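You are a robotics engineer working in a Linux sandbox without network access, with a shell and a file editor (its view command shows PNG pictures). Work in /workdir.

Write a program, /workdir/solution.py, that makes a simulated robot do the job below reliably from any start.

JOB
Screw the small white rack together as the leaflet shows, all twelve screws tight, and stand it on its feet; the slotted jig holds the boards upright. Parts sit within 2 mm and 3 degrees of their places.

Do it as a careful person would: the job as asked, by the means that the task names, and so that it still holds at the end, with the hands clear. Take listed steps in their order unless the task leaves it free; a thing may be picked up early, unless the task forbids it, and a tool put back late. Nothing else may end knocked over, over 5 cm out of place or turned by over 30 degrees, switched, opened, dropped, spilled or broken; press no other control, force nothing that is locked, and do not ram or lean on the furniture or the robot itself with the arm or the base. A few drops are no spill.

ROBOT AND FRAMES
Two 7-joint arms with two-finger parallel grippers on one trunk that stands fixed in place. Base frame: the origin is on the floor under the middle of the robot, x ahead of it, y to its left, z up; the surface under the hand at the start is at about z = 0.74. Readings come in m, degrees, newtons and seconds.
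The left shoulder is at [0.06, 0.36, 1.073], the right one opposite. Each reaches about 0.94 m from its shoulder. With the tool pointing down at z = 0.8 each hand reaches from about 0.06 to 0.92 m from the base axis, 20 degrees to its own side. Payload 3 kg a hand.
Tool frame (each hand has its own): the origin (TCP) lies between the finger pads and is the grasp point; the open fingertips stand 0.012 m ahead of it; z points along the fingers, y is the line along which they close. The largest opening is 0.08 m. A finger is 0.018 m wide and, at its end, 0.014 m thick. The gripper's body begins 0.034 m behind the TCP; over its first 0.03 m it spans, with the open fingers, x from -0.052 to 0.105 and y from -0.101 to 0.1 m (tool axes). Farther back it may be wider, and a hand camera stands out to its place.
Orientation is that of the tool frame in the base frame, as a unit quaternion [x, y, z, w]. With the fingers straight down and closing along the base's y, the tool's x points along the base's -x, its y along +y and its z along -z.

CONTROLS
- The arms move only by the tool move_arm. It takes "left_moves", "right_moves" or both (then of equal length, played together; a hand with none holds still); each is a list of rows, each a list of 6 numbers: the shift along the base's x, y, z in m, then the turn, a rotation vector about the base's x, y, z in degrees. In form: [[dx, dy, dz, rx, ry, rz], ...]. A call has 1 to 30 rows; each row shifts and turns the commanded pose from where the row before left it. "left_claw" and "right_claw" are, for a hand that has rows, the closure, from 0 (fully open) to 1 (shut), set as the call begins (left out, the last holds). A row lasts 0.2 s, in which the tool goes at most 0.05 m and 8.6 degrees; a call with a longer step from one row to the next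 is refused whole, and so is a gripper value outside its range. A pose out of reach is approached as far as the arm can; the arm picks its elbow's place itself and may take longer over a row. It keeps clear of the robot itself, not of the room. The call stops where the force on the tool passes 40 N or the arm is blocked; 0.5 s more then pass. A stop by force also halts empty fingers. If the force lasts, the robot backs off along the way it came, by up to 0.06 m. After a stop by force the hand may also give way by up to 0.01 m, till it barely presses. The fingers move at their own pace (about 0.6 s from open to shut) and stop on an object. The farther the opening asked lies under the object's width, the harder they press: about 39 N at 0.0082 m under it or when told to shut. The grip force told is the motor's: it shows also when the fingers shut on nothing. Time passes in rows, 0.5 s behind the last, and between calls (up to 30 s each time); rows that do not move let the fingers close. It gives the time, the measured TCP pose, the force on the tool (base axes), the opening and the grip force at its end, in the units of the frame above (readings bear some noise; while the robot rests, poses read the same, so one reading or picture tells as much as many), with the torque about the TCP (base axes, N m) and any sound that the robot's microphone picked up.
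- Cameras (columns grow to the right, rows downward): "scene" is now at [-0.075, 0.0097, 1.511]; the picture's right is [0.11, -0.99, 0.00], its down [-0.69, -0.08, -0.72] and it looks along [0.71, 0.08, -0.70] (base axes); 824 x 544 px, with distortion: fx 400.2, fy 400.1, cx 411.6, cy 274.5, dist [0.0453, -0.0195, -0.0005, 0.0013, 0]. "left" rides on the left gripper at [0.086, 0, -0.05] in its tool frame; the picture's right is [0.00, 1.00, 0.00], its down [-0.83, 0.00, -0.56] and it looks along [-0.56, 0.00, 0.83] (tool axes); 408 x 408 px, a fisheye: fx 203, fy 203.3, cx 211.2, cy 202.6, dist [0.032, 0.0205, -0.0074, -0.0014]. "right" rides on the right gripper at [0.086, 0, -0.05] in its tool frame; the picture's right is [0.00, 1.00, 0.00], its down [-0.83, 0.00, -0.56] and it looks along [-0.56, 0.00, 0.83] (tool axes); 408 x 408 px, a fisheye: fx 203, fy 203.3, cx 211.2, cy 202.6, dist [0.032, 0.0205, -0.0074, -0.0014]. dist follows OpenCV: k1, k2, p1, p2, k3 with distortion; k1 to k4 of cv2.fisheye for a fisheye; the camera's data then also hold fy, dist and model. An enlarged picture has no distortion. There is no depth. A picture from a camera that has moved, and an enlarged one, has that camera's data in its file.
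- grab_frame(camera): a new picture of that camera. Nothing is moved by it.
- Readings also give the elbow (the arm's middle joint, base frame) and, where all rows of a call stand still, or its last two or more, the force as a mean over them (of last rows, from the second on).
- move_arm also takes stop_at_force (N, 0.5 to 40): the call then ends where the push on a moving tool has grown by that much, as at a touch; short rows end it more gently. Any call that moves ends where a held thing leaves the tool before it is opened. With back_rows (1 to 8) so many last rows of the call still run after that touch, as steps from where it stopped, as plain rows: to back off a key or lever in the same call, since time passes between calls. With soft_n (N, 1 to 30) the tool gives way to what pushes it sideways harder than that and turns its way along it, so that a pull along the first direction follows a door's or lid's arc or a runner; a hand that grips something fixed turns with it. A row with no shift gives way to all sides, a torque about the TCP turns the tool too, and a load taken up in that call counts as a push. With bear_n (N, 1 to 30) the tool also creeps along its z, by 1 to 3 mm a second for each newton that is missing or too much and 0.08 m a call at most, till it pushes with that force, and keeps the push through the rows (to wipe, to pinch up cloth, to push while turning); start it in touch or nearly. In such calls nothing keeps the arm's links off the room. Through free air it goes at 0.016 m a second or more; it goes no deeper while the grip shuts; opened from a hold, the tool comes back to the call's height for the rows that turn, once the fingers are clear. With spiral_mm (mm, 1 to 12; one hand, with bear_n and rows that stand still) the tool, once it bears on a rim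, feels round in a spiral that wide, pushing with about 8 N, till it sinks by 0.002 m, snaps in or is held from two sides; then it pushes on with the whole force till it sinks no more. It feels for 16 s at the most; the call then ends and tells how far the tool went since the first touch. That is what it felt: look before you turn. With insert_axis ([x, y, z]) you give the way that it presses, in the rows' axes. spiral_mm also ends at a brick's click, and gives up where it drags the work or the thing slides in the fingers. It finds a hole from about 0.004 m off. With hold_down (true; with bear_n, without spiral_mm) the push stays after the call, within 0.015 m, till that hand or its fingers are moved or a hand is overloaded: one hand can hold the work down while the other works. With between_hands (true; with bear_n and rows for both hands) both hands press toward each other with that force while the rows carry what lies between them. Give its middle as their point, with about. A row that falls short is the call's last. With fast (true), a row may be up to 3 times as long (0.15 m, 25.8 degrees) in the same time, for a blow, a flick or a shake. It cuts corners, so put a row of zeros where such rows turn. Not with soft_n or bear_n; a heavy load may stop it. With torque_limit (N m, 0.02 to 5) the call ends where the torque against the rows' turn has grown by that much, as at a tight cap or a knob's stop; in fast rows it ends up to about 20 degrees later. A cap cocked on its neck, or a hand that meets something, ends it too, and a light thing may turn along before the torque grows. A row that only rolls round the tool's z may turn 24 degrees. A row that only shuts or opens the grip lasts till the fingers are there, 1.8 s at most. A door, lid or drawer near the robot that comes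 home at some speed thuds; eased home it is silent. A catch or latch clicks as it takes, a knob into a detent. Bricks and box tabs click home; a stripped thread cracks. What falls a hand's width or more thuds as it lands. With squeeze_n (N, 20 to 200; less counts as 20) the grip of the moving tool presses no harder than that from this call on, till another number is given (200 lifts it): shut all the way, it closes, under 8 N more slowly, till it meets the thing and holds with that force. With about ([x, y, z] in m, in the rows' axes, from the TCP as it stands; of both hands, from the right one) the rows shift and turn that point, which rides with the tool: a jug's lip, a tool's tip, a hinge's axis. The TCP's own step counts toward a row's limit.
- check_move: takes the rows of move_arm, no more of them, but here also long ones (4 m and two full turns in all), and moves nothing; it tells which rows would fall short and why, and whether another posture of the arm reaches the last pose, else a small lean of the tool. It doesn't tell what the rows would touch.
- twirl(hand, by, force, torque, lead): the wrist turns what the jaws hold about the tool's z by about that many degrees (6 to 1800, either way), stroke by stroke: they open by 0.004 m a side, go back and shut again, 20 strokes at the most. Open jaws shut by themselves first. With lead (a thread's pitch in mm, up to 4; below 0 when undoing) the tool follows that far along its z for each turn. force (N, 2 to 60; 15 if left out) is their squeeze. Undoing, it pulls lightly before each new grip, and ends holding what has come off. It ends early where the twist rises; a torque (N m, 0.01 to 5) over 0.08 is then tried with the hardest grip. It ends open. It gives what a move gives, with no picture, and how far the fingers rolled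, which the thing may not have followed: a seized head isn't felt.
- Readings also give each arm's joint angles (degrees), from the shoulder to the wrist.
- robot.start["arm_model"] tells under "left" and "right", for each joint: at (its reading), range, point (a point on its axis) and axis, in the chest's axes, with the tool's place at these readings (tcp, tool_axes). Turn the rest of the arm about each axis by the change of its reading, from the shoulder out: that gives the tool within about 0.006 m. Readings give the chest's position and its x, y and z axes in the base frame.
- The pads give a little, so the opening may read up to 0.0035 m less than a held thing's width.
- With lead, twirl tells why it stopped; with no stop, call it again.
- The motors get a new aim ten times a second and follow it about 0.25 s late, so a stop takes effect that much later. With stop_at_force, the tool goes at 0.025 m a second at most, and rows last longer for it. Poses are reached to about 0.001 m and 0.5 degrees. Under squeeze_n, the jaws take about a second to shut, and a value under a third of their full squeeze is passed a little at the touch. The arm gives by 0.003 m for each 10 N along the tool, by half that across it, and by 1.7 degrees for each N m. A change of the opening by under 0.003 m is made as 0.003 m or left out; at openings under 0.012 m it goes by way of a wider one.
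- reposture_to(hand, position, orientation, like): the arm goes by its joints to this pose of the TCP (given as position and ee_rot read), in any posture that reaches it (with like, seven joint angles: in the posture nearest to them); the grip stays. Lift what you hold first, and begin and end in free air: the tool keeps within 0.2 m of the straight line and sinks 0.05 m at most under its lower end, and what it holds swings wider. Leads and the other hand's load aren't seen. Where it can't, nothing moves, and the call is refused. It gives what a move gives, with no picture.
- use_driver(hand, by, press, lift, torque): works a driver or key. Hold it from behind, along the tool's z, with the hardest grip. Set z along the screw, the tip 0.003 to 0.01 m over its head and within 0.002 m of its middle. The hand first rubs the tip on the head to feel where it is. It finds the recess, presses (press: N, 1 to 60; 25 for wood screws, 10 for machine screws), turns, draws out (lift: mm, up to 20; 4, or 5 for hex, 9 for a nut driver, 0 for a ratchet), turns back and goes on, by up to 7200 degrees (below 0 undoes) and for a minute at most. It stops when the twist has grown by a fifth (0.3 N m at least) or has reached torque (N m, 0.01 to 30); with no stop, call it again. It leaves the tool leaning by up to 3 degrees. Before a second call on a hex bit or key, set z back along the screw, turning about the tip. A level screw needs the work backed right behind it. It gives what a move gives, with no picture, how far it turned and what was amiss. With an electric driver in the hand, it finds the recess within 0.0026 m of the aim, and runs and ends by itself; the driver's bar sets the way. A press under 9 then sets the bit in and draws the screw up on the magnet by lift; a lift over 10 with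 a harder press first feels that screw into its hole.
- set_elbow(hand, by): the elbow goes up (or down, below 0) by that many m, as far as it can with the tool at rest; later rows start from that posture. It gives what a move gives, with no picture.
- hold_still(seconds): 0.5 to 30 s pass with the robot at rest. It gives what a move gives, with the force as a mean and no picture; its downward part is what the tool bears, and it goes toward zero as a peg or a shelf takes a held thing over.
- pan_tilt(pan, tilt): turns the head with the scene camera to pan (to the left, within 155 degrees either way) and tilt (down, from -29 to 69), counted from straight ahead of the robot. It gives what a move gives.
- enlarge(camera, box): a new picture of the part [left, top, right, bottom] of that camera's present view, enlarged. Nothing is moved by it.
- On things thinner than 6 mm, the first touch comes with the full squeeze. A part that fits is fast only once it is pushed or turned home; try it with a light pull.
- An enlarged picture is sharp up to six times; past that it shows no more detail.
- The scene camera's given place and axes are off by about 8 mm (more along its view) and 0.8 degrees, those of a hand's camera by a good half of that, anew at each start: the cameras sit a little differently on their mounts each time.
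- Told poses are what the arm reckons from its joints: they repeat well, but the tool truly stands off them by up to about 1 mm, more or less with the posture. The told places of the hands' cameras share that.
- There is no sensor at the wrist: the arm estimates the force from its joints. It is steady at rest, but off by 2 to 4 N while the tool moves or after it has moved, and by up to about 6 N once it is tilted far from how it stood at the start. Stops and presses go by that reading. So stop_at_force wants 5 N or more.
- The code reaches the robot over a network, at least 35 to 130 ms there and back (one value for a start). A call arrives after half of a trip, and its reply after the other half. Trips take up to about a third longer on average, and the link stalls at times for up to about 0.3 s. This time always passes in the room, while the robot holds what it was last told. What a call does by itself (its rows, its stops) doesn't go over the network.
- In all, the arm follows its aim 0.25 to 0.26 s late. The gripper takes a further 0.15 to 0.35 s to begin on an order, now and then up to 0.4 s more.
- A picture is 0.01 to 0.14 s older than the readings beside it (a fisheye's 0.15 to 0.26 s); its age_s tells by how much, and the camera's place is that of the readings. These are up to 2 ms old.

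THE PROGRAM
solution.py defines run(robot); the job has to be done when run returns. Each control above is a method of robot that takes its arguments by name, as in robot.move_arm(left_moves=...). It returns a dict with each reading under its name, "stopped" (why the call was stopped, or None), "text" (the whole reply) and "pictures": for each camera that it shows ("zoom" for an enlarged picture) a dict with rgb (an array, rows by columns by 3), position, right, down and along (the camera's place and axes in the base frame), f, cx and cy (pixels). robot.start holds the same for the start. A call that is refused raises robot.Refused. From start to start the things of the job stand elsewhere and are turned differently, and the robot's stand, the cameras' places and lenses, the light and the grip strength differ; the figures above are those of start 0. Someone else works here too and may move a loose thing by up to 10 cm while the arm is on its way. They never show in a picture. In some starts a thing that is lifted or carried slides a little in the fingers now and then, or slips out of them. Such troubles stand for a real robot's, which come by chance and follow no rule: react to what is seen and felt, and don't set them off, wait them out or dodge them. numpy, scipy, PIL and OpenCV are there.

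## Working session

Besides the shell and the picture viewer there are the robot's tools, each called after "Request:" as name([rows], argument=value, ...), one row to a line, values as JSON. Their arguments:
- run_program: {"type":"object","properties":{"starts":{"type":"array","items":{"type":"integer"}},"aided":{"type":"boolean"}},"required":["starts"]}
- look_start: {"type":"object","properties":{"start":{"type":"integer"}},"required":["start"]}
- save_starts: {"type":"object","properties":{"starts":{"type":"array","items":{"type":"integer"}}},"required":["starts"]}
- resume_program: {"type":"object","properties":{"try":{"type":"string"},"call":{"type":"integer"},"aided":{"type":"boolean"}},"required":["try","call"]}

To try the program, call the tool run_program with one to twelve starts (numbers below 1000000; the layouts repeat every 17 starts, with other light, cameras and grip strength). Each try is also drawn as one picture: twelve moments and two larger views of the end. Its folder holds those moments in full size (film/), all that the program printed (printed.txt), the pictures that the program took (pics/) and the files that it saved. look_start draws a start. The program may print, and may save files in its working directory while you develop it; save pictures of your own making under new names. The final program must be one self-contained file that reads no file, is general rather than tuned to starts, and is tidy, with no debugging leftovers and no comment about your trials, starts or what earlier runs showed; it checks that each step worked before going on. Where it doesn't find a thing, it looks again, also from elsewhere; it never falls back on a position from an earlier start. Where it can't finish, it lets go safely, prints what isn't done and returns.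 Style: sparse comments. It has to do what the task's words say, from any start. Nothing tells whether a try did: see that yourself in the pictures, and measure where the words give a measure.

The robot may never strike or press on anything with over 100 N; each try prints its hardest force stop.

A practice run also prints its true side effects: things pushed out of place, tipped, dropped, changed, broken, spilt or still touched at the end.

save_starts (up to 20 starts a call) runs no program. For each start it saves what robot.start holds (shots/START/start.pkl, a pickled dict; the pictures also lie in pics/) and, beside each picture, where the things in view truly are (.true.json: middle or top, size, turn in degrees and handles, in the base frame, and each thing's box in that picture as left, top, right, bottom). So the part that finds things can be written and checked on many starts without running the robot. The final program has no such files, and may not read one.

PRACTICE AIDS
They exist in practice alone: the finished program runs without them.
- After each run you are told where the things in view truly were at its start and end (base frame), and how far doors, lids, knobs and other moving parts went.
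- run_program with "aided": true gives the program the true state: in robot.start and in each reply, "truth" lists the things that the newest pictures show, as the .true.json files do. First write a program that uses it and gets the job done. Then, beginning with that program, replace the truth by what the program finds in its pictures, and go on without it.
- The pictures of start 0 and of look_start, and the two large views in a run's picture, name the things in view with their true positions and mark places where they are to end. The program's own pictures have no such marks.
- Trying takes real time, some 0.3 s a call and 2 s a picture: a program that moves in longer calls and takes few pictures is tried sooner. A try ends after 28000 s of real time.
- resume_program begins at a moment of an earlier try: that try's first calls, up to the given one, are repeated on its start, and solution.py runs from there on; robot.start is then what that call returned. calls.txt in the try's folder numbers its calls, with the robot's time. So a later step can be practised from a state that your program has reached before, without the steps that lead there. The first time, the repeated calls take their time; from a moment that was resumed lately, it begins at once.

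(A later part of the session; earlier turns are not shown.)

```bash
cd /workdir; cat src/f_bench.py src/g_stock.py
```

```text
# ---------------------------------------------------------------- the bench

def viewpoint(target, yaw, tilt, ahead, distance):
    """The tool pose whose camera has the target `ahead` degrees before the tool's axis."""
    return Pose.holding(CAMERA.p + spin(-Y * ahead) @ Z * distance, target, attitude(yaw, tilt))


class Bench:
    """The robot, what is known of the things, and moves that keep clear of them."""

    def __init__(self, robot):
        self.robot, self.state = robot, robot.start
        self.lens = dict(robot.start['pictures'])
        self.left, self.right = Arm(self, 'left'), Arm(self, 'right')
        self.scene_fix = Pose()
        self.table, self.table_front = 0.74, 0.4
        self.things = []

    def call(self, name, **arguments):
        try:
            reply = getattr(self.robot, name)(**arguments)
        except self.robot.Refused as refusal:
            raise Trouble(f'{name} was refused: {refusal}') from None
        if 'left_position' in reply:
            self.state = reply
        return reply

    def enlarge(self, camera, pixels, pad):
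        size = np.array(self.lens[camera]['rgb'].shape[1::-1], float)
        low, high = np.clip(pixels.min(0) - pad, 0, size), np.clip(pixels.max(0) + pad, 0, size)
        half = size / 2 * np.clip(((high - low) / size).max(), 1 / 6, 1)
        middle = np.clip((low + high) / 2, half, size - half)
        box = [int(round(v)) for v in (*(middle - half), *(middle + half))]
        return self.call('enlarge', camera=camera, box=box)['pictures']['zoom']

    def scene(self, points):
        lens = self.lens['scene']
        local = (np.reshape(points, (-1, 3)) - lens['position']) @ np.c_[lens['right'], lens['down'], lens['along']]
        view = View(self.enlarge('scene', np.array([lens['cx'], lens['cy']]) + lens['f'] * local[:, :2] / local[:, 2:], 8))
        view.pose = view.pose @ self.scene_fix
        return view

    def overview(self):
        return [self.scene([(x, y, self.table + 0.04) for x in (0.5, 1.0) for y in span])
                for span in ((-0.1, 0.68), (-0.6, 0.18))]

    def obstacles(self, without=()):
        boxes = Boxes([(self.table_front - 0.01, 1.5), (-0.9, 0.9), (self.table - 0.04, self.table)])
        for thing in self.things:
            if thing not in (*without, self.left.held, self.right.held):
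                boxes += thing.solid
        return boxes

    def other(self, arm):
        return self.left if arm is self.right else self.right

    def room(self, arm, poses, boxes, width=None, start=None):
        """The least gap along the poses, from the joints `start` or in easy postures; -1 where the arm can't follow."""
        least, last = 1.0, start
        for pose in poses:
            joints = arm.links.easy(pose) if start is None else arm.links.nearest(pose, last)
            if joints is None or last is not None and abs(joints - last).max() > 45:
                return -1.0
            last = joints
            least = min(least, (arm.hand(pose, width) + arm.links.boxes(joints)).gap(boxes))
            if least < -0.005:
                break
        return least

    def route(self, arm, start, goal, width=None, margin=0.01, without=()):
        """Poses that lead up, across and down to the goal, as low as is clear; or None."""
        boxes = self.obstacles(without) + self.other(arm).body()
        ends = [arm.links.easy(pose, 0) for pose in (start, goal)]
        if ends[1] is None:
            return None
        halfway = arm.links.frames((ends[0] + ends[1]) / 2)[-1] if ends[0] is not None else None
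        for back, z in itertools.product((0, 0.08, 0.16), [0, *np.arange(self.table + 0.04, 1.25, 0.025)]):
            up, down = (pose.at_height(max(z, pose.p[2])) for pose in (start, goal))
            if z and z < min(start.p[2], goal.p[2]):
                continue
            way = [up, down]
            if back or halfway is not None and abs(ends[0] - ends[1])[6] > 100:
                R = halfway.R if halfway is not None else goal.R
                way.insert(1, Pose((up.p + down.p) / 2 - X * back, R))
            across = [pose for a, b in zip(way, way[1:]) for pose in a.toward(b, 0.025, 10)]
            if self.room(arm, [up] + across, boxes, width) >= margin:
                return [pose for pose, before in zip(way + [goal], [start] + way) if max(pose.apart(before)) > 1e-4]
        return None

    def swing(self, arm, goal, margin=0.02):
        """Go by the joints, from and to as low above the ends as is clear, for a change of posture."""
        boxes = self.obstacles() + self.other(arm).body()
        for rise, drop in sorted(itertools.product(np.arange(0, 0.25, 0.04), repeat=2), key=sum):
            up, down = arm.aim + Z * rise, goal + Z * drop
            first, last = arm.links.nearest(up, arm.joints), arm.links.easy(down)
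            if last is None:
                last = next(iter(arm.links.roomy(down)), None)
            if first is None or last is None:
                continue
            if all((arm.hand(arm.links.frames(joints)[-1]) + arm.links.boxes(joints)).gap(boxes) > margin
                   for joints in np.linspace(first, last, 25)):
                if rise:
                    arm.move(up)
                arm.reposture(down, last)
                return
        raise Trouble(f'no clear way for the {arm.side} hand')

    def travel(self, arm, goal, width=None, margin=0.01, without=(), **options):
        way = None if arm.flipped else self.route(arm, arm.aim, goal, max(arm.width, width or 0), margin, without)
        if way is None:
            self.swing(arm, goal)
        arm.move(*way or [goal], width=width, **options)
        if arm.told.apart(goal)[0] > 0.002:
            arm.aim = arm.told
            arm.move(goal, **options)

    def park(self, arm):
        place = Pose((0.42, 0.52 if arm is self.left else -0.44, 1.06), attitude())
        if arm.aim.apart(place)[0] > 0.01:
            self.travel(arm, place)

    def survey(self, arm, target, points, stances, width=None):
        """Pictures of the points from those stances (yaw, tilt, ahead, distance, sideways) that can be reached."""
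        views = []
        bearing = heading(target - arm.links.shoulder) / 2
        for yaw, tilt, ahead, distance, sideways in stances:
            for more in (0, 8, 16):
                pose = viewpoint(target, bearing + yaw, tilt + more, ahead, distance) + level(bearing + 90) * sideways
                if self.room(arm, [pose], self.obstacles() + self.other(arm).body(), OPEN) > 0.02:
                    self.travel(arm, pose, width, 0.02, rest=2)
                    views.append(arm.look(points))
                    break
        if not views:
            raise Trouble(f'the {arm.side} camera cannot get a view')
        return views

    def touch(self, arm, place, yaw):
        """The height at which the shut fingers meet a firm surface near the place."""
        for tilt in (0, 10, 20):
            R = attitude(yaw, tilt)
            above = Pose(place + Z * (0.012 + reach_down(R)), R)
            if arm.links.easy(above - Z * 0.02) is not None:
                break
        self.travel(arm, above + Z * 0.015, width=0)
        arm.move(above, step=0.008, rest=1)
        if not arm.move(above - Z * 0.024, step=0.003, feel=True, stop_at_force=6):
            raise Trouble('nothing was felt where the frame was seen')
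        height = arm.exact().p[2] - reach_down(R)
        arm.move(above + Z * 0.03)
        return height

    def calibrate(self, arm, frame):
        """Find the hand camera's true mount from the holes of a frame and a touch on it; gives the frame's pose."""
        shape = FRAMES[0]
        first = self.survey(arm, frame.p, frame.p + [(x, y, 0) for x in (-0.12, 0.12) for y in (-0.2, 0.2)],
                            [(0, 10, 15, 0.28, 0)])
        frame = locate(LADDER, first, frame.p, (0.05, 0.05), frame.yaw, 12, 1)[0][0]
        views = self.survey(arm, frame.p, frame(shape.holes * [1.15, 1.5, 1]), [
            (0, 10, 20, 0.22, 0), (50, 10, 28, 0.26, 0), (0, 15, 20, 0.24, -0.07), (-50, 10, 28, 0.26, 0),
            (0, 15, 20, 0.24, 0.07), (0, -5, 45, 0.32, 0), (0, 25, -5, 0.32, 0), (0, 38, 5, 0.22, 0)])
        seen = [(view, marks) for view in views if (marks := hole_marks(view, shape, frame, 0.018))]
        if len(seen) < 5:
            raise Trouble('too few views of the frame to calibrate on')
        units = np.array([1e-3] * 3 + [0.1] * 3)

        def errors(change, height):
            for view, _ in seen:
                view.pose = view.tool @ CAMERA.nudged(change[:6] * units)
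            moved = frame.nudged(change[6:] * units)
            return np.r_[np.concatenate([misfit(view, marks, moved) for view, marks in seen]) * 1e3,
                         change[:6] * 0.01, change[9:11] * 0.05, [(moved.p[2] - height) * 1e3] * 8 if height else []]

        fit = least_squares(errors, np.zeros(12), loss='soft_l1', f_scale=0.2, args=(None,))
        if np.percentile(abs(fit.fun), 85) > 0.4:
            raise Trouble('the views of the frame disagree')
        height = self.touch(arm, frame.nudged(fit.x[6:] * units).p, 0)
        fit = least_squares(errors, fit.x, loss='soft_l1', f_scale=0.2, args=(height,))
        arm.mount = CAMERA.nudged(fit.x[:6] * units)
        return frame.nudged(fit.x[6:] * units)

    def calibrate_scene(self, view, rough, frame):
        """Correct the scene camera's pose by a frame whose rough pose in the view and true pose are known."""
        marks = hole_marks(view, FRAMES[0], rough, 0.01)
        if marks is None or len(marks[0]) < 8:
            return
        told, units = view.pose, np.array([0.008] * 3 + [0.8] * 3)

        def errors(change):
            view.pose = told.nudged(change * units)
            return np.r_[misfit(view, marks, frame) / 3e-4, change]

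        self.scene_fix = self.scene_fix.nudged(least_squares(errors, np.zeros(6), loss='soft_l1', f_scale=3).x * units)

    def note(self, *words):
        print(f'{self.state["t"]:6.1f}', *words, flush=True)


# ---------------------------------------------------------------- taking stock

def block(name, *spans, pose=Pose()):
    return Thing(Shape(name, Boxes(*spans)), pose)


def facing(pose, yaw):
    """Of a symmetric thing's two poses, the one that heads nearer to the yaw."""
    return pose if abs(wrap(pose.yaw - yaw)) <= 90 else pose.turned(spin(Z * 180))


class Workshop(Bench):
    """Finds the things and keeps track of them."""

    def clear_view(self):
        for arm in sorted((self.left, self.right), key=lambda arm: abs(arm.told.p[1])):
            self.park(arm)
        return self.overview()

    def find(self, shape, views, height, turn=90, count=3):
        found = locate(shape, views, np.array([0.75, 0.05, self.table + height]), (0.25, 0.6), turn=turn, count=count)
        if found[0][1] < 0.25:
            raise Trouble(f'cannot find the {shape.name}')
        return [pose for pose, _ in found]

    def find_frames(self, views):
        first, *others = self.find(LADDER, views, 0.02, count=5)
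        second = next((pose for pose in others if pose.apart(first)[0] > 0.13), None)
        if second is None:
            raise Trouble('cannot find both frames')
        return sorted((first, second), key=lambda pose: abs(pose.p[1]))

    def find_table_front(self, views, limit):
        """The first long edge of the table top that lies nearer than the limit."""
        points = grid(Pose((limit - 0.1, 0, self.table)), (0.1, 0.35), 0.002)
        strength = cue_map('edge', views, points)[..., 0].mean(0)
        columns = np.nonzero(strength > 0.6 * strength.max())[0]
        return points[0, columns[-1], 0]

    def take_stock(self):
        top = self.table
        self.things = [block('unknown', [(0.55, 1.1), (-0.5, 0.65), (top, top + 0.11)],
                             [(0.78, 1.1), (-0.45, 0.3), (top, top + 0.23)])]
        self.call('pan_tilt', pan=0, tilt=45)
        self.lens['scene'] = self.call('grab_frame', camera='scene')['pictures']['scene']
        views = self.clear_view()
        near, far = self.find_frames(views)
        holder = self.find(HOLDER, views, 0, turn=30)[0]
        self.things = [block('unknown', [(0.5, 1.1), (-0.6, 0.65), (top, top + 0.015)],
                             [(near.p[0] + 0.05, 1.1), (-0.6, 0.65), (top, top + 0.045)],
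                             [(0.55, 1.1), (far.p[1] + 0.05, 0.7), (top, top + 0.11)],
                             [(holder.p[0] + 0.04, 1.1), (-0.7, holder.p[1] + 0.1), (top, top + 0.23)])]
        seen = self.scene(near(LADDER.holes * 1.5))
        poses = []
        for arm in (self.left, self.right):
            poses.append(self.calibrate(arm, poses[0] if poses else near))
            self.park(arm)
        self.calibrate_scene(seen, near, poses[0])
        self.table = np.mean([pose.p[2] for pose in poses]) - THICK

        views = self.overview()
        self.frames = [Thing(*identify_frame(views, pose)) for pose in (poses[0], self.find_frames(views)[1])]
        self.jig = Thing(JIG, self.find(JIG, views, JIG_HEIGHT)[0])
        self.holder = Thing(HOLDER, self.find(HOLDER, views, 0, turn=30)[0])
        self.driver = Thing(DRIVER, self.holder.pose @ Pose(DRIVER_HOLE))
        boards = self.find(BOARDS, views, 0.008 + BOARD_WIDTH / 2)[0]
        self.boards = [Thing(BOARD, boards @ Pose(Y * y)) for y in (-0.05, 0, 0.05)]
        self.table_front = self.find_table_front(views, min(thing.corners(0)[:, 0].min()
                                                            for thing in (self.holder, self.jig)) - 0.02)
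        self.jig_home = self.jig.pose
        behind = self.jig.corners(0)[:, 0].max()
        self.things = [*self.frames, self.jig, self.holder, self.driver, *self.boards,
                       Thing(Shape('hand driver', HAND_DRIVER), self.holder.pose),
                       block('insert', [(-0.15, 0.15), (-0.24, 0.1), (-0.056, -0.047)], pose=boards),
                       block('leaflet', [(behind + 0.01, 1.2), (-0.3, 0.35), (top, top + 0.27)])]

    def others(self, *things):
        return self.obstacles(things)

    def fit(self, thing, views, free=LEVEL, reach=0.006):
        """Update a thing's pose from the views, if they bear it out."""
        cover = self.others(thing)
        for arm in (self.left, self.right):
            cover += arm.hand(arm.told, load=arm.held is not thing)
        pose = thing.pose
        if thing.shape in FRAMES:
            pose, _, count = refine(thing.shape, views, pose, FLAT, (reach,), hole_marks)
            if count >= 8:
                pose, share, count = refine(thing.shape, views, pose, free, (0.004, 0.002), hole_marks)
            good = count >= 8 and share > 0.8
        else:
            pose, share, count = refine(thing.shape, views, pose, free, (reach, 0.003, 0.0015, 0.001), cover=cover)
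            good = count >= 40 and share > 0.4
        self.note('fit', thing.shape.name, good, count, round(share, 2) if count >= 8 else 0, pose.p.round(4), spin_of(pose.R).round(2))
        if good:
            thing.pose = pose
        return good

    def glance(self, arm, thing):
        """Close pictures of a thing from where the hand is."""
        if thing.shape in FRAMES:
            return [arm.look(thing.pose(rectangle((u - 0.012, u + 0.012), (-0.045, 0.045))[:, 0])) for u in (-PITCH, 0, PITCH)]
        if thing.shape is SHELVES:
            return [arm.look(thing.pose(Boxes([(u - 0.012, u + 0.012), (-0.05, 0.05), (-0.08, 0)]).corners()))
                    for u in (-PITCH, 0, PITCH)]
        if thing is arm.held and thing.shape is BOARD:
            return [arm.look(thing.pose(Boxes([span, (-0.012, 0.012), (0.04, 0.055)]).corners()))
                    for span in ((-0.09, -0.03), (0.03, 0.09))]
        return [arm.look(thing.corners())]

    def check_grip(self, arm, free):
        """Measure how the held thing sits in the fingers."""
        thing = arm.held
        views = self.glance(arm, thing)
        thing.pose = views[0].tool @ arm.grip
        if not self.fit(thing, views, free):
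            return False
        arm.grip = views[0].tool.inverse() @ thing.pose
        return True

    def sight(self, arm, thing, stances, free=LEVEL, width=None):
        """Measure a thing with the hand's camera, searching around if it has moved."""
        for attempt in range(3):
            views = self.survey(arm, thing.pose.p, thing.corners(0.02 + 0.04 * attempt), stances, width)
            if self.fit(thing, views, free):
                return views
            searched = LADDER if thing.shape in FRAMES else thing.shape
            for views in (views, self.clear_view() if attempt else []):
                if not views:
                    continue
                last = thing.pose
                thing.pose = facing(locate(searched, views, last.p, (0.13, 0.13), last.yaw, 40)[0][0], last.yaw)
                if self.fit(thing, views, FLAT, 0.01):
                    break
                thing.pose = last
        raise Trouble(f'cannot find the {thing.shape.name} again')
```

```bash
cd /workdir; cat src/h_parts.py src/i_screws.py; cat dev/b.sh dev/rec.py dev/off.py
```

```text
# ---------------------------------------------------------------- frames, jig and boards

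def frame_grips():
    """Tool poses on a lying frame with the width they meet, the best first."""
    places = [(0, 0, 90, 0.016), (0.04, 0.0555, 0, THICK), (0.04, -0.0555, 0, THICK)]
    for (u, v, yaw, width), tilt, side, roll in itertools.product(places, (10, 25, 35), (0, 180), (0, 180)):
        R = attitude(yaw + side, tilt, roll)
        yield Pose((u, v, reach_down(R) - 0.012), R), width


BOARD_GRIP = Pose((-0.01, 0, BOARD_WIDTH / 2 - 0.013), attitude(0, 10))
UPRIGHT = spin(Y * 90) @ spin(X * 180)


class Joiner(Workshop):
    """Handles the frames, the jig and the boards."""

    def choose(self, arm, thing, grips, goals):
        """A grip that serves both where the thing is and at one of the goals."""
        boxes = self.others(thing)
        for (grip, width), goal in itertools.product(grips, goals):
            if all(self.room(arm, [pose @ grip + Z * 0.04, pose @ grip], boxes, width + 0.014) > 0.001
                   for pose in (thing.pose, goal)):
                return grip, width, goal
        raise Trouble(f'no grip on the {thing.shape.name} is within reach')

    def grasp(self, arm, thing, grip, width, hover=0.04, free=LEVEL):
        """Hover over the grip, look once more, go down and shut the fingers."""
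        self.travel(arm, thing.pose @ grip + Z * hover, width=width + 0.014, rest=2)
        before = thing.pose
        if not self.fit(thing, self.glance(arm, thing), free) or before.apart(thing.pose)[0] > 0.01:
            raise Trouble(f'the {thing.shape.name} is not where it was')
        goal = thing.pose @ grip
        arm.move(goal + Z * 0.014, step=0.02)
        arm.move(goal, step=0.005, stop_at_force=12)
        arm.take(thing, width)

    def set_down(self, arm, goal, width, hover=0.03):
        tool = arm.carrying(goal)
        self.travel(arm, tool + Z * hover)
        arm.move(tool + Z * 0.008, step=0.015)
        arm.move(tool - Z * 0.002, step=0.003, feel=True, stop_at_force=8)
        arm.release(width)
        arm.back_off(Z * 0.04)

    def clear_work_place(self):
        """Lay the first frame on the second."""
        arm, (first, second) = self.left, self.frames
        second.pose = second.pose.at_height(self.table + 0.032)
        self.sight(arm, second, [(0, 15, 10, 0.28, 0)], FREE)
        self.sight(arm, first, [(0, 15, 10, 0.26, 0)])
        goals = [second.pose @ Pose((0.02, 0, THICK), spin(Z * turn)) @ Pose(-X * 0.02) for turn in (0, 180)]
        grip, width, goal = self.choose(arm, first, frame_grips(), goals)
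        self.grasp(arm, first, grip, width)
        arm.move(arm.aim + Z * 0.03, step=0.015)
        self.set_down(arm, goal, width + 0.014)

    def slide_jig(self, goal):
        """Drag the jig with the open fingertips on its top."""
        arm, jig = self.left, self.jig
        for _ in range(4):
            self.sight(arm, jig, [(0, 25, 5, 0.26, 0)], width=OPEN)
            distance, angle = jig.pose.apart(goal)
            if distance < 0.015 and angle < 6:
                return
            R = attitude(0, 30)
            grip = Pose((-0.01, 0, reach_down(R)), R)
            self.travel(arm, jig.pose @ grip + Z * 0.025)
            arm.move(jig.pose @ grip, step=0.008)
            press = dict(bear_n=26, insert_axis=[0, 0, -1], feel=True)
            arm.move(rest=4, **press)
            arm.move(goal @ grip, step=0.008, turn=1.5, **press)
            arm.back_off(Z * 0.04)
            jig.pose = goal
        raise Trouble('the jig does not slide')

    def in_slot(self, slot):
        return self.jig.pose @ Pose((0, slot * PITCH, BOARD_LENGTH / 2 - SLOT_DEPTH), UPRIGHT)

    def insert_board(self, board, slot):
        arm, foot = self.left, X * BOARD_LENGTH / 2
        self.sight(arm, board, [(0, 15, 10, 0.25, 0)])
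        self.grasp(arm, board, BOARD_GRIP, THICK)
        arm.move(arm.aim + Z * 0.045, step=0.015)
        self.travel(arm, arm.carrying(self.in_slot(slot)) + Z * (SLOT_DEPTH + 0.008), rest=2)
        for _ in range(4):
            if not self.fit(self.jig, self.glance(arm, self.jig)):
                raise Trouble('the jig is not where it was')
            self.check_grip(arm, FREE[[0, 2, 4]])
            seat = arm.carrying(self.in_slot(slot))
            e = arm.settle(seat + Z * (SLOT_DEPTH + 0.004), about=arm.grip(foot), tries=3)
            arm.move(arm.aim - Z * (SLOT_DEPTH + 0.007), step=0.005, feel=True, stop_at_force=8)
            self.note('settled', e, 'left', arm.told.p[2] - seat.p[2])
            if arm.told.p[2] > seat.p[2] + 0.003:
                arm.move(rest=3, feel=True, bear_n=10, spiral_mm=3, insert_axis=[0, 0, -1])
                self.note('spiral', arm.told.p - seat.p)
            if arm.told.p[2] < seat.p[2] + 0.003:
                break
            arm.back_off(Z * (seat.p[2] + SLOT_DEPTH + 0.008 - arm.told.p[2]), step=0.008, rest=2)
        else:
            raise Trouble('the board does not go into its slot')
        arm.release(0.034)
        arm.back_off(self.jig.pose.R @ [-0.05, 0, 0.01], step=0.02)
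        board.pose = self.in_slot(slot)

    def measure_shelves(self):
        """Fit the standing boards singly; gives how far their ends are from a true row."""
        shelves = self.shelves
        views = self.sight(self.left, shelves, [(0, 15, 10, 0.2, -0.05), (0, 15, 10, 0.2, 0.05)])
        single = [refine(SHELF, views, shelves.pose @ Pose(X * u), LEVEL, (0.004, 0.0015, 0.001), cover=shelves.solid)
                  for u in (-PITCH, 0, PITCH)]
        self.note('single', [(shelves.pose.local(p.p) * 1e3).round(2) for p, _, _ in single], [round(p.yaw - shelves.pose.yaw, 2) for p, _, _ in single], [round(s, 2) for _, s, _ in single])

    def lay_frame(self, frame):
        arm, shelves = self.left, self.shelves
        self.sight(arm, frame, [(0, 15, 10, 0.26, 0)], FREE)
        grip, width, goal = self.choose(arm, frame, frame_grips(), [shelves.pose + Z * THICK])
        self.grasp(arm, frame, grip, width, free=FREE)
        arm.move(arm.aim + Z * 0.03, step=0.015)
        self.travel(arm, arm.carrying(goal) + Z * 0.02, rest=2)
        for height in (0.006, 0.002):
            self.check_grip(arm, FREE)
            self.fit(shelves, self.glance(arm, shelves))
            e = arm.settle(arm.carrying(shelves.pose + Z * (THICK + height)), 0.0004, lever=0.15)
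            self.note('settled', e)
        arm.move(arm.aim - Z * 0.0025, step=0.002, rest=1)
        arm.release(width + 0.012)
        arm.back_off(Z * 0.03, step=0.01)
        for stance in ((0, 15, 10, 0.2, -0.05), (0, 15, 10, 0.2, 0.05)):
            views = self.survey(arm, frame.pose.p, frame.corners(), [stance])
            self.fit(frame, self.glance(arm, frame))
            self.fit(shelves, self.glance(arm, shelves))
            rel = shelves.pose.inverse() @ frame.pose
            self.note('rel', rel.p * 1e3, rel.yaw)


# ---------------------------------------------------------------- handling screws

HEAD_WIDTH = 0.0066
CARRY_TILT = 25


def tiles(arm, pose, half, size=0.19):
    """Close pictures that cover a rectangle."""
    xs, ys = (np.linspace(-h, h, 1 + int(np.ceil(2 * h / size))) for h in half)
    return [arm.look(pose(rectangle(x, y)[:, 0]), 6) for x in zip(xs, xs[1:]) for y in zip(ys, ys[1:])]


def stands(screw):
    return screw.R[2, 2] > 0.9


def pinches(screw, floors):
    """Tool poses that take a lying screw by its head, as (cost, pose, opening), the best first.

    A screw that lies askew is swung into line by the pads as they shut."""
    spine = screw(np.linspace(0, TIP, 31))
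    radii = np.interp(np.arange(31), [0, 1, 4], [HEAD_RADIUS, HEAD_RADIUS, SHANK_RADIUS])
    head, way = screw(-Z * 0.0006), heading(-screw.R[:, 2])
    found = []
    for floor, skew, back, tilt, offset in itertools.product(
            floors, range(-90, 90, 10), (0, 180), (0, 9, -9, 16, -16), (0, -0.003, 0.003, -0.006, 0.006)):
        R, slope = attitude(way + skew + back, tilt), np.sin(np.radians(tilt))
        flat = attitude(way + skew + back)
        x, y, _ = ((spine - head) @ flat + X * offset).T
        edge = floor + 0.009 * abs(slope) - np.clip(x, -0.009, 0.009) * slope
        between = abs(x) < 0.0105 + radii
        last = np.nonzero(between)[0][-1]
        bite = head[2] - edge[0]
        if not 0.002 < bite < 0.012:
            continue
        low, high = (y - radii)[between].min(), (y + radii)[between].max()
        cost = ((skew / 35) ** 2 + (tilt / 14) ** 2 + (offset / 0.004) ** 2 + 0.3 * (back == 0) + 3 * (abs(x[-1]) < 0.012)
                + abs(skew) / 30 * max(0, edge[last] + 0.0005 - spine[last, 2]) / 0.0005)
        pad = np.array([offset, -(low + high) / 2, FINGERTIP - bite])
        found.append((cost, Pose.holding(pad, head, R), max(high - low + 0.005, 0.013)))
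    return sorted(found, key=lambda pinch: pinch[0])


class Fitter(Joiner):
    """Finds the screws and puts them into holes."""

    def floors(self):
        return self.table + np.array([0, PLATE, BLOCK])

    def floor_at(self, point):
        inside = [(abs(self.holder.pose.local(point) - c) < h)[:2].all() for c, h in zip(HOLDER.solid.c, HOLDER.solid.h)]
        return self.table + (STAND if inside[2] else BLOCK if inside[1] else PLATE if inside[0] else 0)

    def count_screws(self, views):
        holder, cover = self.holder.pose, self.others(*self.screws).grown([0.0012, 0.0012, -0.001])
        found = [Pose(head) for head in holder(HOLDER.holes) + Z * (PLATE + SCREW_LENGTH - BLOCK)
                 if head_shows(views, head, cover) > 0.75]
        fits = [fit_screw(views, pose, cover)
                for height, half in ((0, (0.24, 0.2)), (PLATE, (0.15, 0.1)), (BLOCK, (0.15, 0.1)))
                for pose, _ in lying_screws(views, holder.p + Z * height, half, cover)]
        for pose, score in sorted(fits, key=lambda fit: -fit[1]):
            lowest = min(end[2] - self.floor_at(end) for end in (pose.p, pose(TIP)))
            if score > 0.72 and -0.003 < lowest < 0.007 and all(overlap(pose, other) < 0.5 for other in found):
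                found.append(pose)
        return found

    def scan_holder(self):
        arm, holder = self.right, self.holder
        views = []
        for ahead, sideways in ((-0.03, 0.15), (0.04, 0.03), (-0.03, -0.15)):
            self.survey(arm, holder.pose([ahead, sideways, 0]), holder.corners(), [(0, 15, -1, 0.31, 0)])
            views += tiles(arm, holder.pose @ Pose(-X * 0.025), (0.19, 0.18))
        if not self.fit(holder, views, reach=0.008):
            raise Trouble('the screw holder is not where it was')
        self.things = [thing for thing in self.things if thing.shape is not SCREW]
        self.things += [Thing(SCREW, pose) for pose in self.count_screws(views)]

    @property
    def screws(self):
        return [thing for thing in self.things if thing.shape is SCREW]

    def plan_pinch(self, screw, limit=12):
        arm, boxes = self.right, self.others(screw)
        for cost, pose, opening in pinches(screw.pose, self.floors()):
            if cost > limit:
                break
            if (arm.hand(pose + Z * 0.003, opening).gap(boxes) > 0.0015
                    and self.room(arm, [pose + Z * z for z in (0.003, 0.02, 0.04)], boxes, opening) > 0.0015):
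                return cost, pose, opening
        return None

    def rest(self, pose):
        """A lying screw's pose with its ends put on the floor under them, where they nearly are."""
        ends = [end + Z * (gap if abs(gap := self.floor_at(end) + height - end[2]) < 0.003 else 0)
                for end, height in ((pose.p, HEAD_RADIUS), (pose(TIP), SHANK_RADIUS))]
        return screw_at(*ends)

    def pinch(self, screw):
        arm = self.right
        screw.pose = self.rest(screw.pose)
        cost, pose, opening = self.plan_pinch(screw)
        self.note('pinch', round(cost, 1), pose.local(screw.pose([[0, 0, 0], TIP])).round(4).tolist(), opening)
        self.travel(arm, pose + Z * 0.03, width=opening, rest=2)
        view = arm.look(screw.corners(0.008))
        fitted, score = fit_screw([view], screw.pose, self.others(screw) + arm.hand(view.tool), freedom(screw.pose, (X, Y), [Z]))
        self.note('hover', score, (fitted.p - screw.pose.p) * 1e3, arm.width)
        if score < 0.5:
            raise Trouble('the screw is not where it was')
        pose = fitted @ screw.pose.inverse() @ pose
        screw.pose = fitted
        arm.move(pose + Z * 0.008, step=0.012, rest=2)
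        arm.settle(pose + Z * 0.006, 0.0008, 1, lever=0.01)
        arm.move(arm.aim - Z * 0.011, step=0.003, feel=True, stop_at_force=6)
        self.note('down', (arm.exact().p - pose.p) * 1e3)
        arm.move(width=0, squeeze_n=20, feel=True)
        self.note('width', arm.width)
        arm.held, arm.grip, arm.held_width = screw, arm.told.inverse() @ screw.pose, arm.width
        arm.back_off(Z * 0.03, step=0.012, rest=2)
        arm.look(arm.told(Boxes([(-0.035, 0.035), (-0.015, 0.015), (0, 0.02)]).corners()))

    def pivot(self):
        """Swing the pinched screw upright by drawing it over an edge of the holder's block."""
        arm, holder = self.right, self.holder.pose
        head = arm.grip.p
        if arm.grip(TIP)[0] > head[0]:
            edge, yaw, roll, last = holder([-0.0025, 0, BLOCK]), holder.yaw + 180, 180, -CARRY_TILT
        else:
            edge, yaw, roll, last = holder([-0.1375, 0, BLOCK]), holder.yaw, 0, CARRY_TILT
        path = [Pose.holding(head, edge - level(yaw) * back + Z * up, attitude(yaw, -33, roll))
                for back, up in ((0.032, 0.008), (0.022, 0.01), (0.014, 0.017), (0.002, 0.021))]
        self.travel(arm, path[0] + Z * 0.025, margin=0.004)
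        arm.move(path[0], step=0.012)
        arm.move(*path[1:], Pose.holding(head, path[-1](head), attitude(yaw, last, roll)), step=0.004, turn=6, about=head)
        arm.move(arm.aim + Z * 0.025 - level(yaw) * 0.004, step=0.012, rest=2)
        arm.grip = Pose(head, arm.aim.R.T)
        arm.look(arm.told(Boxes([(-0.015, 0.025), (-0.015, 0.015), (0, 0.04)]).corners()))
#!/bin/bash
# b.sh [checkpoint.pkl] <<< code : all src + dev helpers + CK + stdin -> solution.py
cd /workdir; { cat src/[a-y]_*.py dev/rec.py; if [ -n "$1" ]; then python -c "import base64,zlib,sys;print('CK=zlib.decompress(base64.b64decode(%r))'%base64.b64encode(zlib.compress(open('$1','rb').read())).decode())"; fi; cat -; } > solution.py; python -m py_compile solution.py

import pickle,time,io,sys,types,base64,zlib,traceback
np.set_printoptions(precision=4,suppress=True,linewidth=170)
class Recorder:
    """dev only: keeps pictures, with tags, and truth"""
    def __init__(s,robot,n=0): s.r=robot; s.start=robot.start; s.Refused=robot.Refused; s.log=[]; s.tag=''; s.truth=[]; s.n=n; s.job=None
    def __getattr__(s,name):
        def f(**k):
            s.n+=1
            r=getattr(s.r,name)(**k)
            if 'truth' in r: s.truth=r['truth']
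            s.last=r
            if name=='enlarge' and s.job is not None:
                j=s.job; s.log.append(dict(tag=s.tag,cam=k['camera'],n=s.n,truth=r.get('truth'),t=j.state['t'],
                    mount=(j.scene_fix if k['camera']=='scene' else getattr(j,k['camera']).mount).__dict__,
                    things=[(t.shape.name,t.pose.p,t.pose.R) for t in j.things],width={a.side:a.width for a in(j.left,j.right)}))
            return r
        return f
def _named():
    d={k:v for k,v in globals().items() if isinstance(v,(type,Shape)) and not k.startswith('_') and (isinstance(v,Shape) or v.__module__==Pose.__module__)}
    d.update({'FRAMES0':FRAMES[0],'FRAMES1':FRAMES[1]}); return d
class _P(pickle.Pickler):
    def persistent_id(s,o):
        if isinstance(o,Recorder): return 'rec'
        return s.ids.get(id(o))
def checkpoint(job,name):
    f=io.BytesIO(); p=_P(f,2); p.ids={id(v):k for k,v in _named().items()}
    state,lens=job.state,job.lens
    job.state={k:v for k,v in state.items() if k!='pictures'}
    job.lens={c:{k:(v.shape if k=='rgb' else v) for k,v in l.items()} for c,l in lens.items()}
    p.dump((job.robot.n,job)); job.state,job.lens=state,lens
    open(f'ck_{name}.pkl','wb').write(f.getvalue()); print('CK',name,'call',job.robot.n,'t',state['t'],flush=True); savelog(job)
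def savelog(job): pickle.dump(job.robot.log,open('log.pkl','wb'))
def restore(robot,data):
    rec=Recorder(robot); d=_named()
    class U(pickle.Unpickler):
        def persistent_load(s,k): return rec if k=='rec' else d[k]
    rec.n,job=U(io.BytesIO(data)).load(); rec.job=job
    for l in job.lens.values(): l['rgb']=np.zeros(l['rgb'],np.uint8)
    return job
def fresh(robot,cls):
    rec=Recorder(robot); rec.job=cls(rec); return rec.job
def tru(job,word):
    for t in job.robot.truth:
        if word in t['name'] and 'size' in t: print('   T',t['name'],t['centre'],t['yaw'],t['tilt'])
def guarded(job,f):
    try: f()
    except Exception: traceback.print_exc(limit=-4,file=sys.stdout)
    savelog(job)
import sys,glob,json,pickle,time,os
src=''.join(open(f).read() for f in sorted(glob.glob('/workdir/src/[a-y]_*.py')))
open('/tmp/built.py','w').write(src); exec(compile(src,'/tmp/built.py','exec'))
np.set_printoptions(precision=4,suppress=True,linewidth=170)
def pic(f):
    z=json.load(open(f[:-4]+'.json')); z['rgb']=cv2.imread(f)[:,:,::-1].copy(); return z
def load(f,mount=None): return View(pic(f),mount)
def bgr(log,gain=1): return np.clip((np.exp(log)-12)*gain,0,255).astype(np.uint8)[:,:,::-1].copy()
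def tile(ims,cols,out='/tmp/a.png',sc=1):
    ims=[cv2.cvtColor(i,cv2.COLOR_GRAY2BGR) if i.ndim==2 else i for i in ims]
    if sc!=1: ims=[cv2.resize(i,None,fx=sc,fy=sc,interpolation=cv2.INTER_AREA if sc<1 else cv2.INTER_CUBIC) for i in ims]
    H=max(i.shape[0] for i in ims); W=max(i.shape[1] for i in ims); M=np.zeros((-(-len(ims)//cols)*H,cols*W,3),np.uint8)
    for k,i in enumerate(ims): M[k//cols*H:k//cols*H+i.shape[0],k%cols*W:k%cols*W+i.shape[1]]=i
    cv2.imwrite(out,M)
def truth(layout):
    T={}
    for c in('scene','left','right'):
        for t in json.load(open(f'/workdir/shots/{layout}/pics/000_{c}.true.json'))['things']: T[(t['name'],tuple(t['centre']))]=t
    return list(T.values())
def draw(im,v,segs,col=(0,255,0)):
    for s in segs:
        a,b=v.project(np.array(s[:2]))*8
        if max(abs(a).max(),abs(b).max())<1e6: cv2.line(im,tuple(int(x) for x in a),tuple(int(x) for x in b),col,1,cv2.LINE_AA,3)
    return im
exec(open('/workdir/dev/rec.py').read())
class _Dummy:
    start={}; Refused=Exception
def ck(f): return restore(_Dummy(),open(f,'rb').read())
def runviews(run):
    """[(log entry, View)] of a run folder"""
    L=pickle.load(open(f'{run}/log.pkl','rb')); fs=sorted(glob.glob(f'{run}/pics/*zoom.png'),key=lambda f:int(os.path.basename(f).split('_')[0]))
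    fs=fs[-len(L):] if len(fs)>len(L) else fs; out=[]
    for l,f in zip(L,fs):
        if l['cam']=='scene': v=load(f); v.pose=v.pose@Pose(**l['mount'])
        else: v=load(f,Pose(**l['mount']))
        l['file']=f; out.append((l,v))
    return out
```

```bash
cd /workdir; cat src/e_find.py; ls runs; ls start0/pics; ls runs/023_start18
```

```text
# ---------------------------------------------------------------- finding and measuring

def cue_map(kind, views, points):
    """How clearly each point of a plane shows an edge (as a doubled angle), a stripe, a spot or orange."""
    pitch = np.linalg.norm(points[0, 1] - points[0, 0])
    total, count = np.zeros(points.shape[:2] + (2,), np.float32), np.zeros(points.shape[:2], np.float32)
    for view in views:
        plan, seen = view.plan(points), view.sees(points, 6)
        if kind == 'edge':
            plan = cv2.GaussianBlur(plan, (0, 0), 0.7)
            gx, gy = (cv2.Sobel(plan, cv2.CV_32F, *order, scale=1 / 8) for order in ((1, 0), (0, 1)))
            xx, yy, xy = (gx * gx).sum(2), (gy * gy).sum(2), (gx * gy).sum(2)
            total += np.dstack([xx - yy, 2 * xy]) * (seen / (xx + yy + 0.07 ** 2))[..., None]
        elif kind == 'orange':
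            total[..., 0] += np.clip((plan[..., 0] - plan[..., 1] - 0.45) / 0.15, 0, 1) * seen
        else:
            window = np.ones((2 * int((0.007 if kind == 'spot' else 0.017) / pitch) + 1,) * 2, np.uint8)
            if kind == 'light':
                relief = cv2.morphologyEx(plan[..., 2], cv2.MORPH_TOPHAT, window)
            else:
                relief = cv2.morphologyEx(plan.mean(2), cv2.MORPH_BLACKHAT, window)
            total[..., 0] += np.minimum(relief / 0.4, 1) * seen
        count += seen
    return total / np.maximum(count, 1)[..., None]


def stencil(kind, lines, side):
    """The pattern that lines (in pixels from the middle) leave on a cue map, less its surroundings."""
    image = np.zeros((2 * side + 1, 2 * side + 1, 2), np.float32)
    for a, b in lines:
        length = np.linalg.norm(b - a)
        x, y = np.round(np.linspace(a, b, 1 + int(2 * length))[:, :2] + side).astype(int).T
        value = -level(2 * heading(b - a)) if kind == 'edge' else X
        np.add.at(image, (y, x), value[:2] * length / len(x))
    blur = {'edge': 3.5, 'spot': 3.5, 'orange': 30}.get(kind, 7)
    return cv2.GaussianBlur(image, (0, 0), 0.8) - 0.8 * cv2.GaussianBlur(image, (0, 0), blur)


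def search(shape, views, centre, half, yaws, pitch=0.002, count=1):
    """The best flat poses, with their scores, of a shape whose origin is near `centre`, at that height."""
    side = int(np.linalg.norm(shape.outline[:, :2, :2], axis=2).max() / pitch) + 12
    layers = []
    for kind, lines in shape.cues:
        weight = pitch / np.linalg.norm(lines[:, 1] - lines[:, 0], axis=1).sum() / len(shape.cues)
        for z in np.unique(lines[:, 0, 2]):
            points = grid(Pose(centre + Z * z), np.add(half, side * pitch), pitch)
            layers.append((kind, lines[lines[:, 0, 2] == z] / pitch, cue_map(kind, views, points) * weight))
    best = turns = None
    for yaw in yaws:
        score = sum(cv2.matchTemplate(np.float32(cues), stencil(kind, lines @ spin(Z * yaw).T, side), cv2.TM_CCORR)
                    for kind, lines, cues in layers)
        if best is None:
            best, turns = score, np.full(score.shape, float(yaw))
        turns[score > best] = yaw
        best = np.maximum(best, score)
    found = []
    for _ in range(count):
        row, column = np.unravel_index(best.argmax(), best.shape)
        x, y = centre[:2] + (np.array([column, row]) - (np.array(best.shape[::-1]) - 1) / 2) * pitch
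        found.append((Pose.flat(x, y, centre[2], turns[row, column]), float(best[row, column])))
        cv2.circle(best, (int(column), int(row)), int(0.06 / pitch), -1, -1)
    return found


def locate(shape, views, centre, half, yaw=0, turn=90, count=3):
    """A coarse search, then a fine one at the likeliest places; gives poses and scores, the best first."""
    rough = search(shape, views, centre, half, yaw + np.arange(-turn, turn + 1, 4.0), 0.004, count)
    fine = [search(shape, views, pose.p, (0.01, 0.01), pose.yaw + np.array([-3, -1, 1, 3]))[0] for pose, _ in rough]
    return sorted(fine, key=lambda found: -found[1])


def identify_frame(views, pose):
    """Which frame has its holes at the pose, and its pose the right way round."""
    def likeness(choice):
        rail = choice[0].cues[1][1]
        points = np.linspace(rail[:, 0], rail[:, 1], 200).reshape(-1, 3)
        points = choice[1](points[points[:, 0] > 0.14])
        tones = [view.sample(view.project(points[view.sees(points)])[None])[0, :, 2]
                 for view in views if view.sees(points).any()]
        return np.mean(np.concatenate(tones)) if tones else 0.0

    return max(itertools.product(FRAMES, (pose, pose.turned(spin(Z * 180)))), key=likeness)


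def edge_marks(view, shape, pose, reach, cover=Boxes(), spacing=0.004):
    """Points of the shape's visible edges, with the edge found beside each in the picture."""
    eye = pose.local(view.pose.p)
    points, ways = [], []
    for a, b, *normals in shape.edges:
        if max(unit(eye - (a + b) / 2) @ normal for normal in normals) > 0.03:
            count = max(1, int(np.linalg.norm(b - a) / spacing))
            points.append(a + (b - a) * (np.arange(count)[:, None] + 0.5) / count)
            ways.append(np.tile(unit(b - a), (count, 1)))
    return trace(view, pose, np.vstack(points), np.vstack(ways), reach, shape.solid.at(pose) + cover)


def trace(view, pose, points, ways, reach, cover, dark=False):
    """Find the edges that run along `ways` beside the points; with `dark`, those that are dark on one given side."""
    keep = view.sees(pose(points), 5) & ~cover.hide(view.pose.p, pose(points))
    if not keep.any():
        return None
    points, ways = points[keep], ways[keep]
    pixels, scale = view.project(pose(points)), view.scale(pose(points))
    along = unit(view.project(pose(points + ways * 1e-3)) - pixels)
    across = along[:, ::-1] * [-1, 1]
    span = np.maximum(reach * scale, 2.5)
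    offsets = np.linspace(-1.25, 1.25, 41) * span[:, None]
    line = pixels[:, None] + offsets[..., None] * across[:, None]
    half = np.maximum(span / 16, 0.8)[:, None, None] * across[:, None]
    slope = sum(view.sample(line + side + half) - view.sample(line + side - half)
                for side in (along[:, None] * k for k in (-2, -1, 0, 1, 2))) / 5
    slope = np.maximum(slope.mean(2), 0) if dark else np.linalg.norm(slope, axis=2)
    peak = 1 + (slope * np.exp(-0.7 * (offsets / span[:, None]) ** 2))[:, 1:-1].argmax(1)
    rows = np.arange(len(peak))
    left, top, right = (slope[rows, peak + k] for k in (-1, 0, 1))
    shift = offsets[rows, peak] + span / 16 * np.clip((right - left) / (4 * top - 2 * left - 2 * right + 1e-9), -1, 1)
    weight = np.clip(top / 0.2, 0, 1) * (top > 0.05)
    return points, pixels + shift[:, None] * across, across / scale[:, None], weight


def find_hole(view, pose, radius, reach):
    """The pixel of the middle of a dark disc near the origin of a pose, on its xy plane, or None."""
    pitch = radius / 8
    points = grid(pose, reach + 2 * radius, pitch)
    if not view.sees(pose(np.array([[1, 0, 0], [-1, 0, 0], [0, 1, 0], [0, -1, 0]]) * radius * 1.3)).all():
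        return None
    plan = view.plan(points).mean(2)
    y, x = np.mgrid[-14:15, -14:15]
    distance = np.hypot(x, y)
    inner, outer = distance < 7.5, (distance > 9) & (distance < 13)
    match = cv2.matchTemplate(plan, np.float32(outer / outer.sum() - inner / inner.sum()), cv2.TM_CCORR)
    _, contrast, _, place = cv2.minMaxLoc(match)
    if contrast < 0.3:
        return None
    middle = np.array(place) + 14.0
    light = np.exp(plan)
    angles = np.linspace(0, 2 * np.pi, 40, endpoint=False)
    spokes, radii = np.c_[np.cos(angles), np.sin(angles)], np.linspace(4, 12, 33)
    for _ in range(2):
        profile = view.sample(middle + spokes[:, None] * radii[:, None], light)
        slope = np.maximum(np.diff(profile, axis=1), 0) ** 2 + 1e-9
        rim = slope @ (radii[1:] + radii[:-1]) / 2 / slope.sum(1)
        circle = least_squares(lambda v: spokes @ v[:2] + v[2] - rim, [0, 0, 8], loss='cauchy', f_scale=0.3)
        middle = middle + circle.x[:2]
    if abs(circle.x[2] - 8) > 2 or np.median(abs(circle.fun)) > 0.6:
        return None
    return view.project(pose([*((middle - (np.array(plan.shape) - 1) / 2) * pitch), 0]))


def hole_marks(view, shape, pose, reach, cover=Boxes()):
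    """Like edge_marks, two marks for each hole that shows."""
    marks = []
    for hole in shape.holes[~cover.hide(view.pose.p, pose(shape.holes))]:
        pixel = find_hole(view, pose @ Pose(hole), shape.radius, reach)
        if pixel is not None:
            marks += [(hole, pixel, axis / view.scale(pose(hole)), 1.0) for axis in np.eye(2)]
    return tuple(map(np.array, zip(*marks))) if marks else None


def misfit(view, marks, pose):
    points, pixels, across, _ = marks
    return ((view.project(pose(points)) - pixels) * across).sum(1)


def freedom(pose, shifts=(), turns=()):
    """Unit steps of a pose along and about directions of the base frame."""
    return np.array([np.r_[way @ pose.R * 1e-3, 0, 0, 0] for way in shifts]
                    + [np.r_[0, 0, 0, way @ pose.R * 0.5] for way in turns])


FREE = np.diag([1e-3] * 3 + [0.5] * 3)
FLAT, LEVEL = FREE[[0, 1, 5]], FREE[[0, 1, 2, 5]]


def refine(shape, views, pose, free=FLAT, reaches=(0.006, 0.003, 0.0015, 0.001), marker=edge_marks, cover=Boxes()):
    """Fit the pose to the pictures; gives it with the share of marks that agree, and their number."""
    share, agreed = 0.0, 0
    for reach in reaches:
        seen = [(view, marks) for view in views if (marks := marker(view, shape, pose, reach, cover))]
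        if not seen:
            return pose, 0.0, 0
        weight = np.concatenate([marks[3] for _, marks in seen])

        def errors(change):
            moved = pose.nudged(change @ free)
            return np.r_[np.concatenate([misfit(view, marks, moved) for view, marks in seen]) * weight / reach,
                         change * 2e-5 / reach]

        fit = least_squares(errors, np.zeros(len(free)), loss='cauchy', f_scale=0.25, max_nfev=12)
        pose = pose.nudged(fit.x @ free)
        good = (weight > 0) & (abs(fit.fun[:len(weight)]) < 0.5 * weight)
        share, agreed = good.mean(), int(good.sum())
    return pose, share, agreed
002_start0
003_start0
004_start0
005_start0
006_start16
006_start3
006_start6
006_start7
007_start0
007_start15
008_start0
009_start0
010_start0
011_start0
012_start17
012_start18
012_start19
012_start20
012_start21
012_start22
012_start23
012_start24
012_start25
013_start18
014_start18
015_start18
016_start18
017_start18
018_start18
019_start18
020_start18
021_start18
022_start17
022_start20
022_start23
022_start24
022_start25
022_start28
023_start18
000_left.json
000_left.png
000_right.json
000_right.png
000_scene.json
000_scene.png
calls.txt
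ck_pivot.pkl
ck_scan.pkl
film
film.png
log.pkl
pics
printed.txt
solution.py
```

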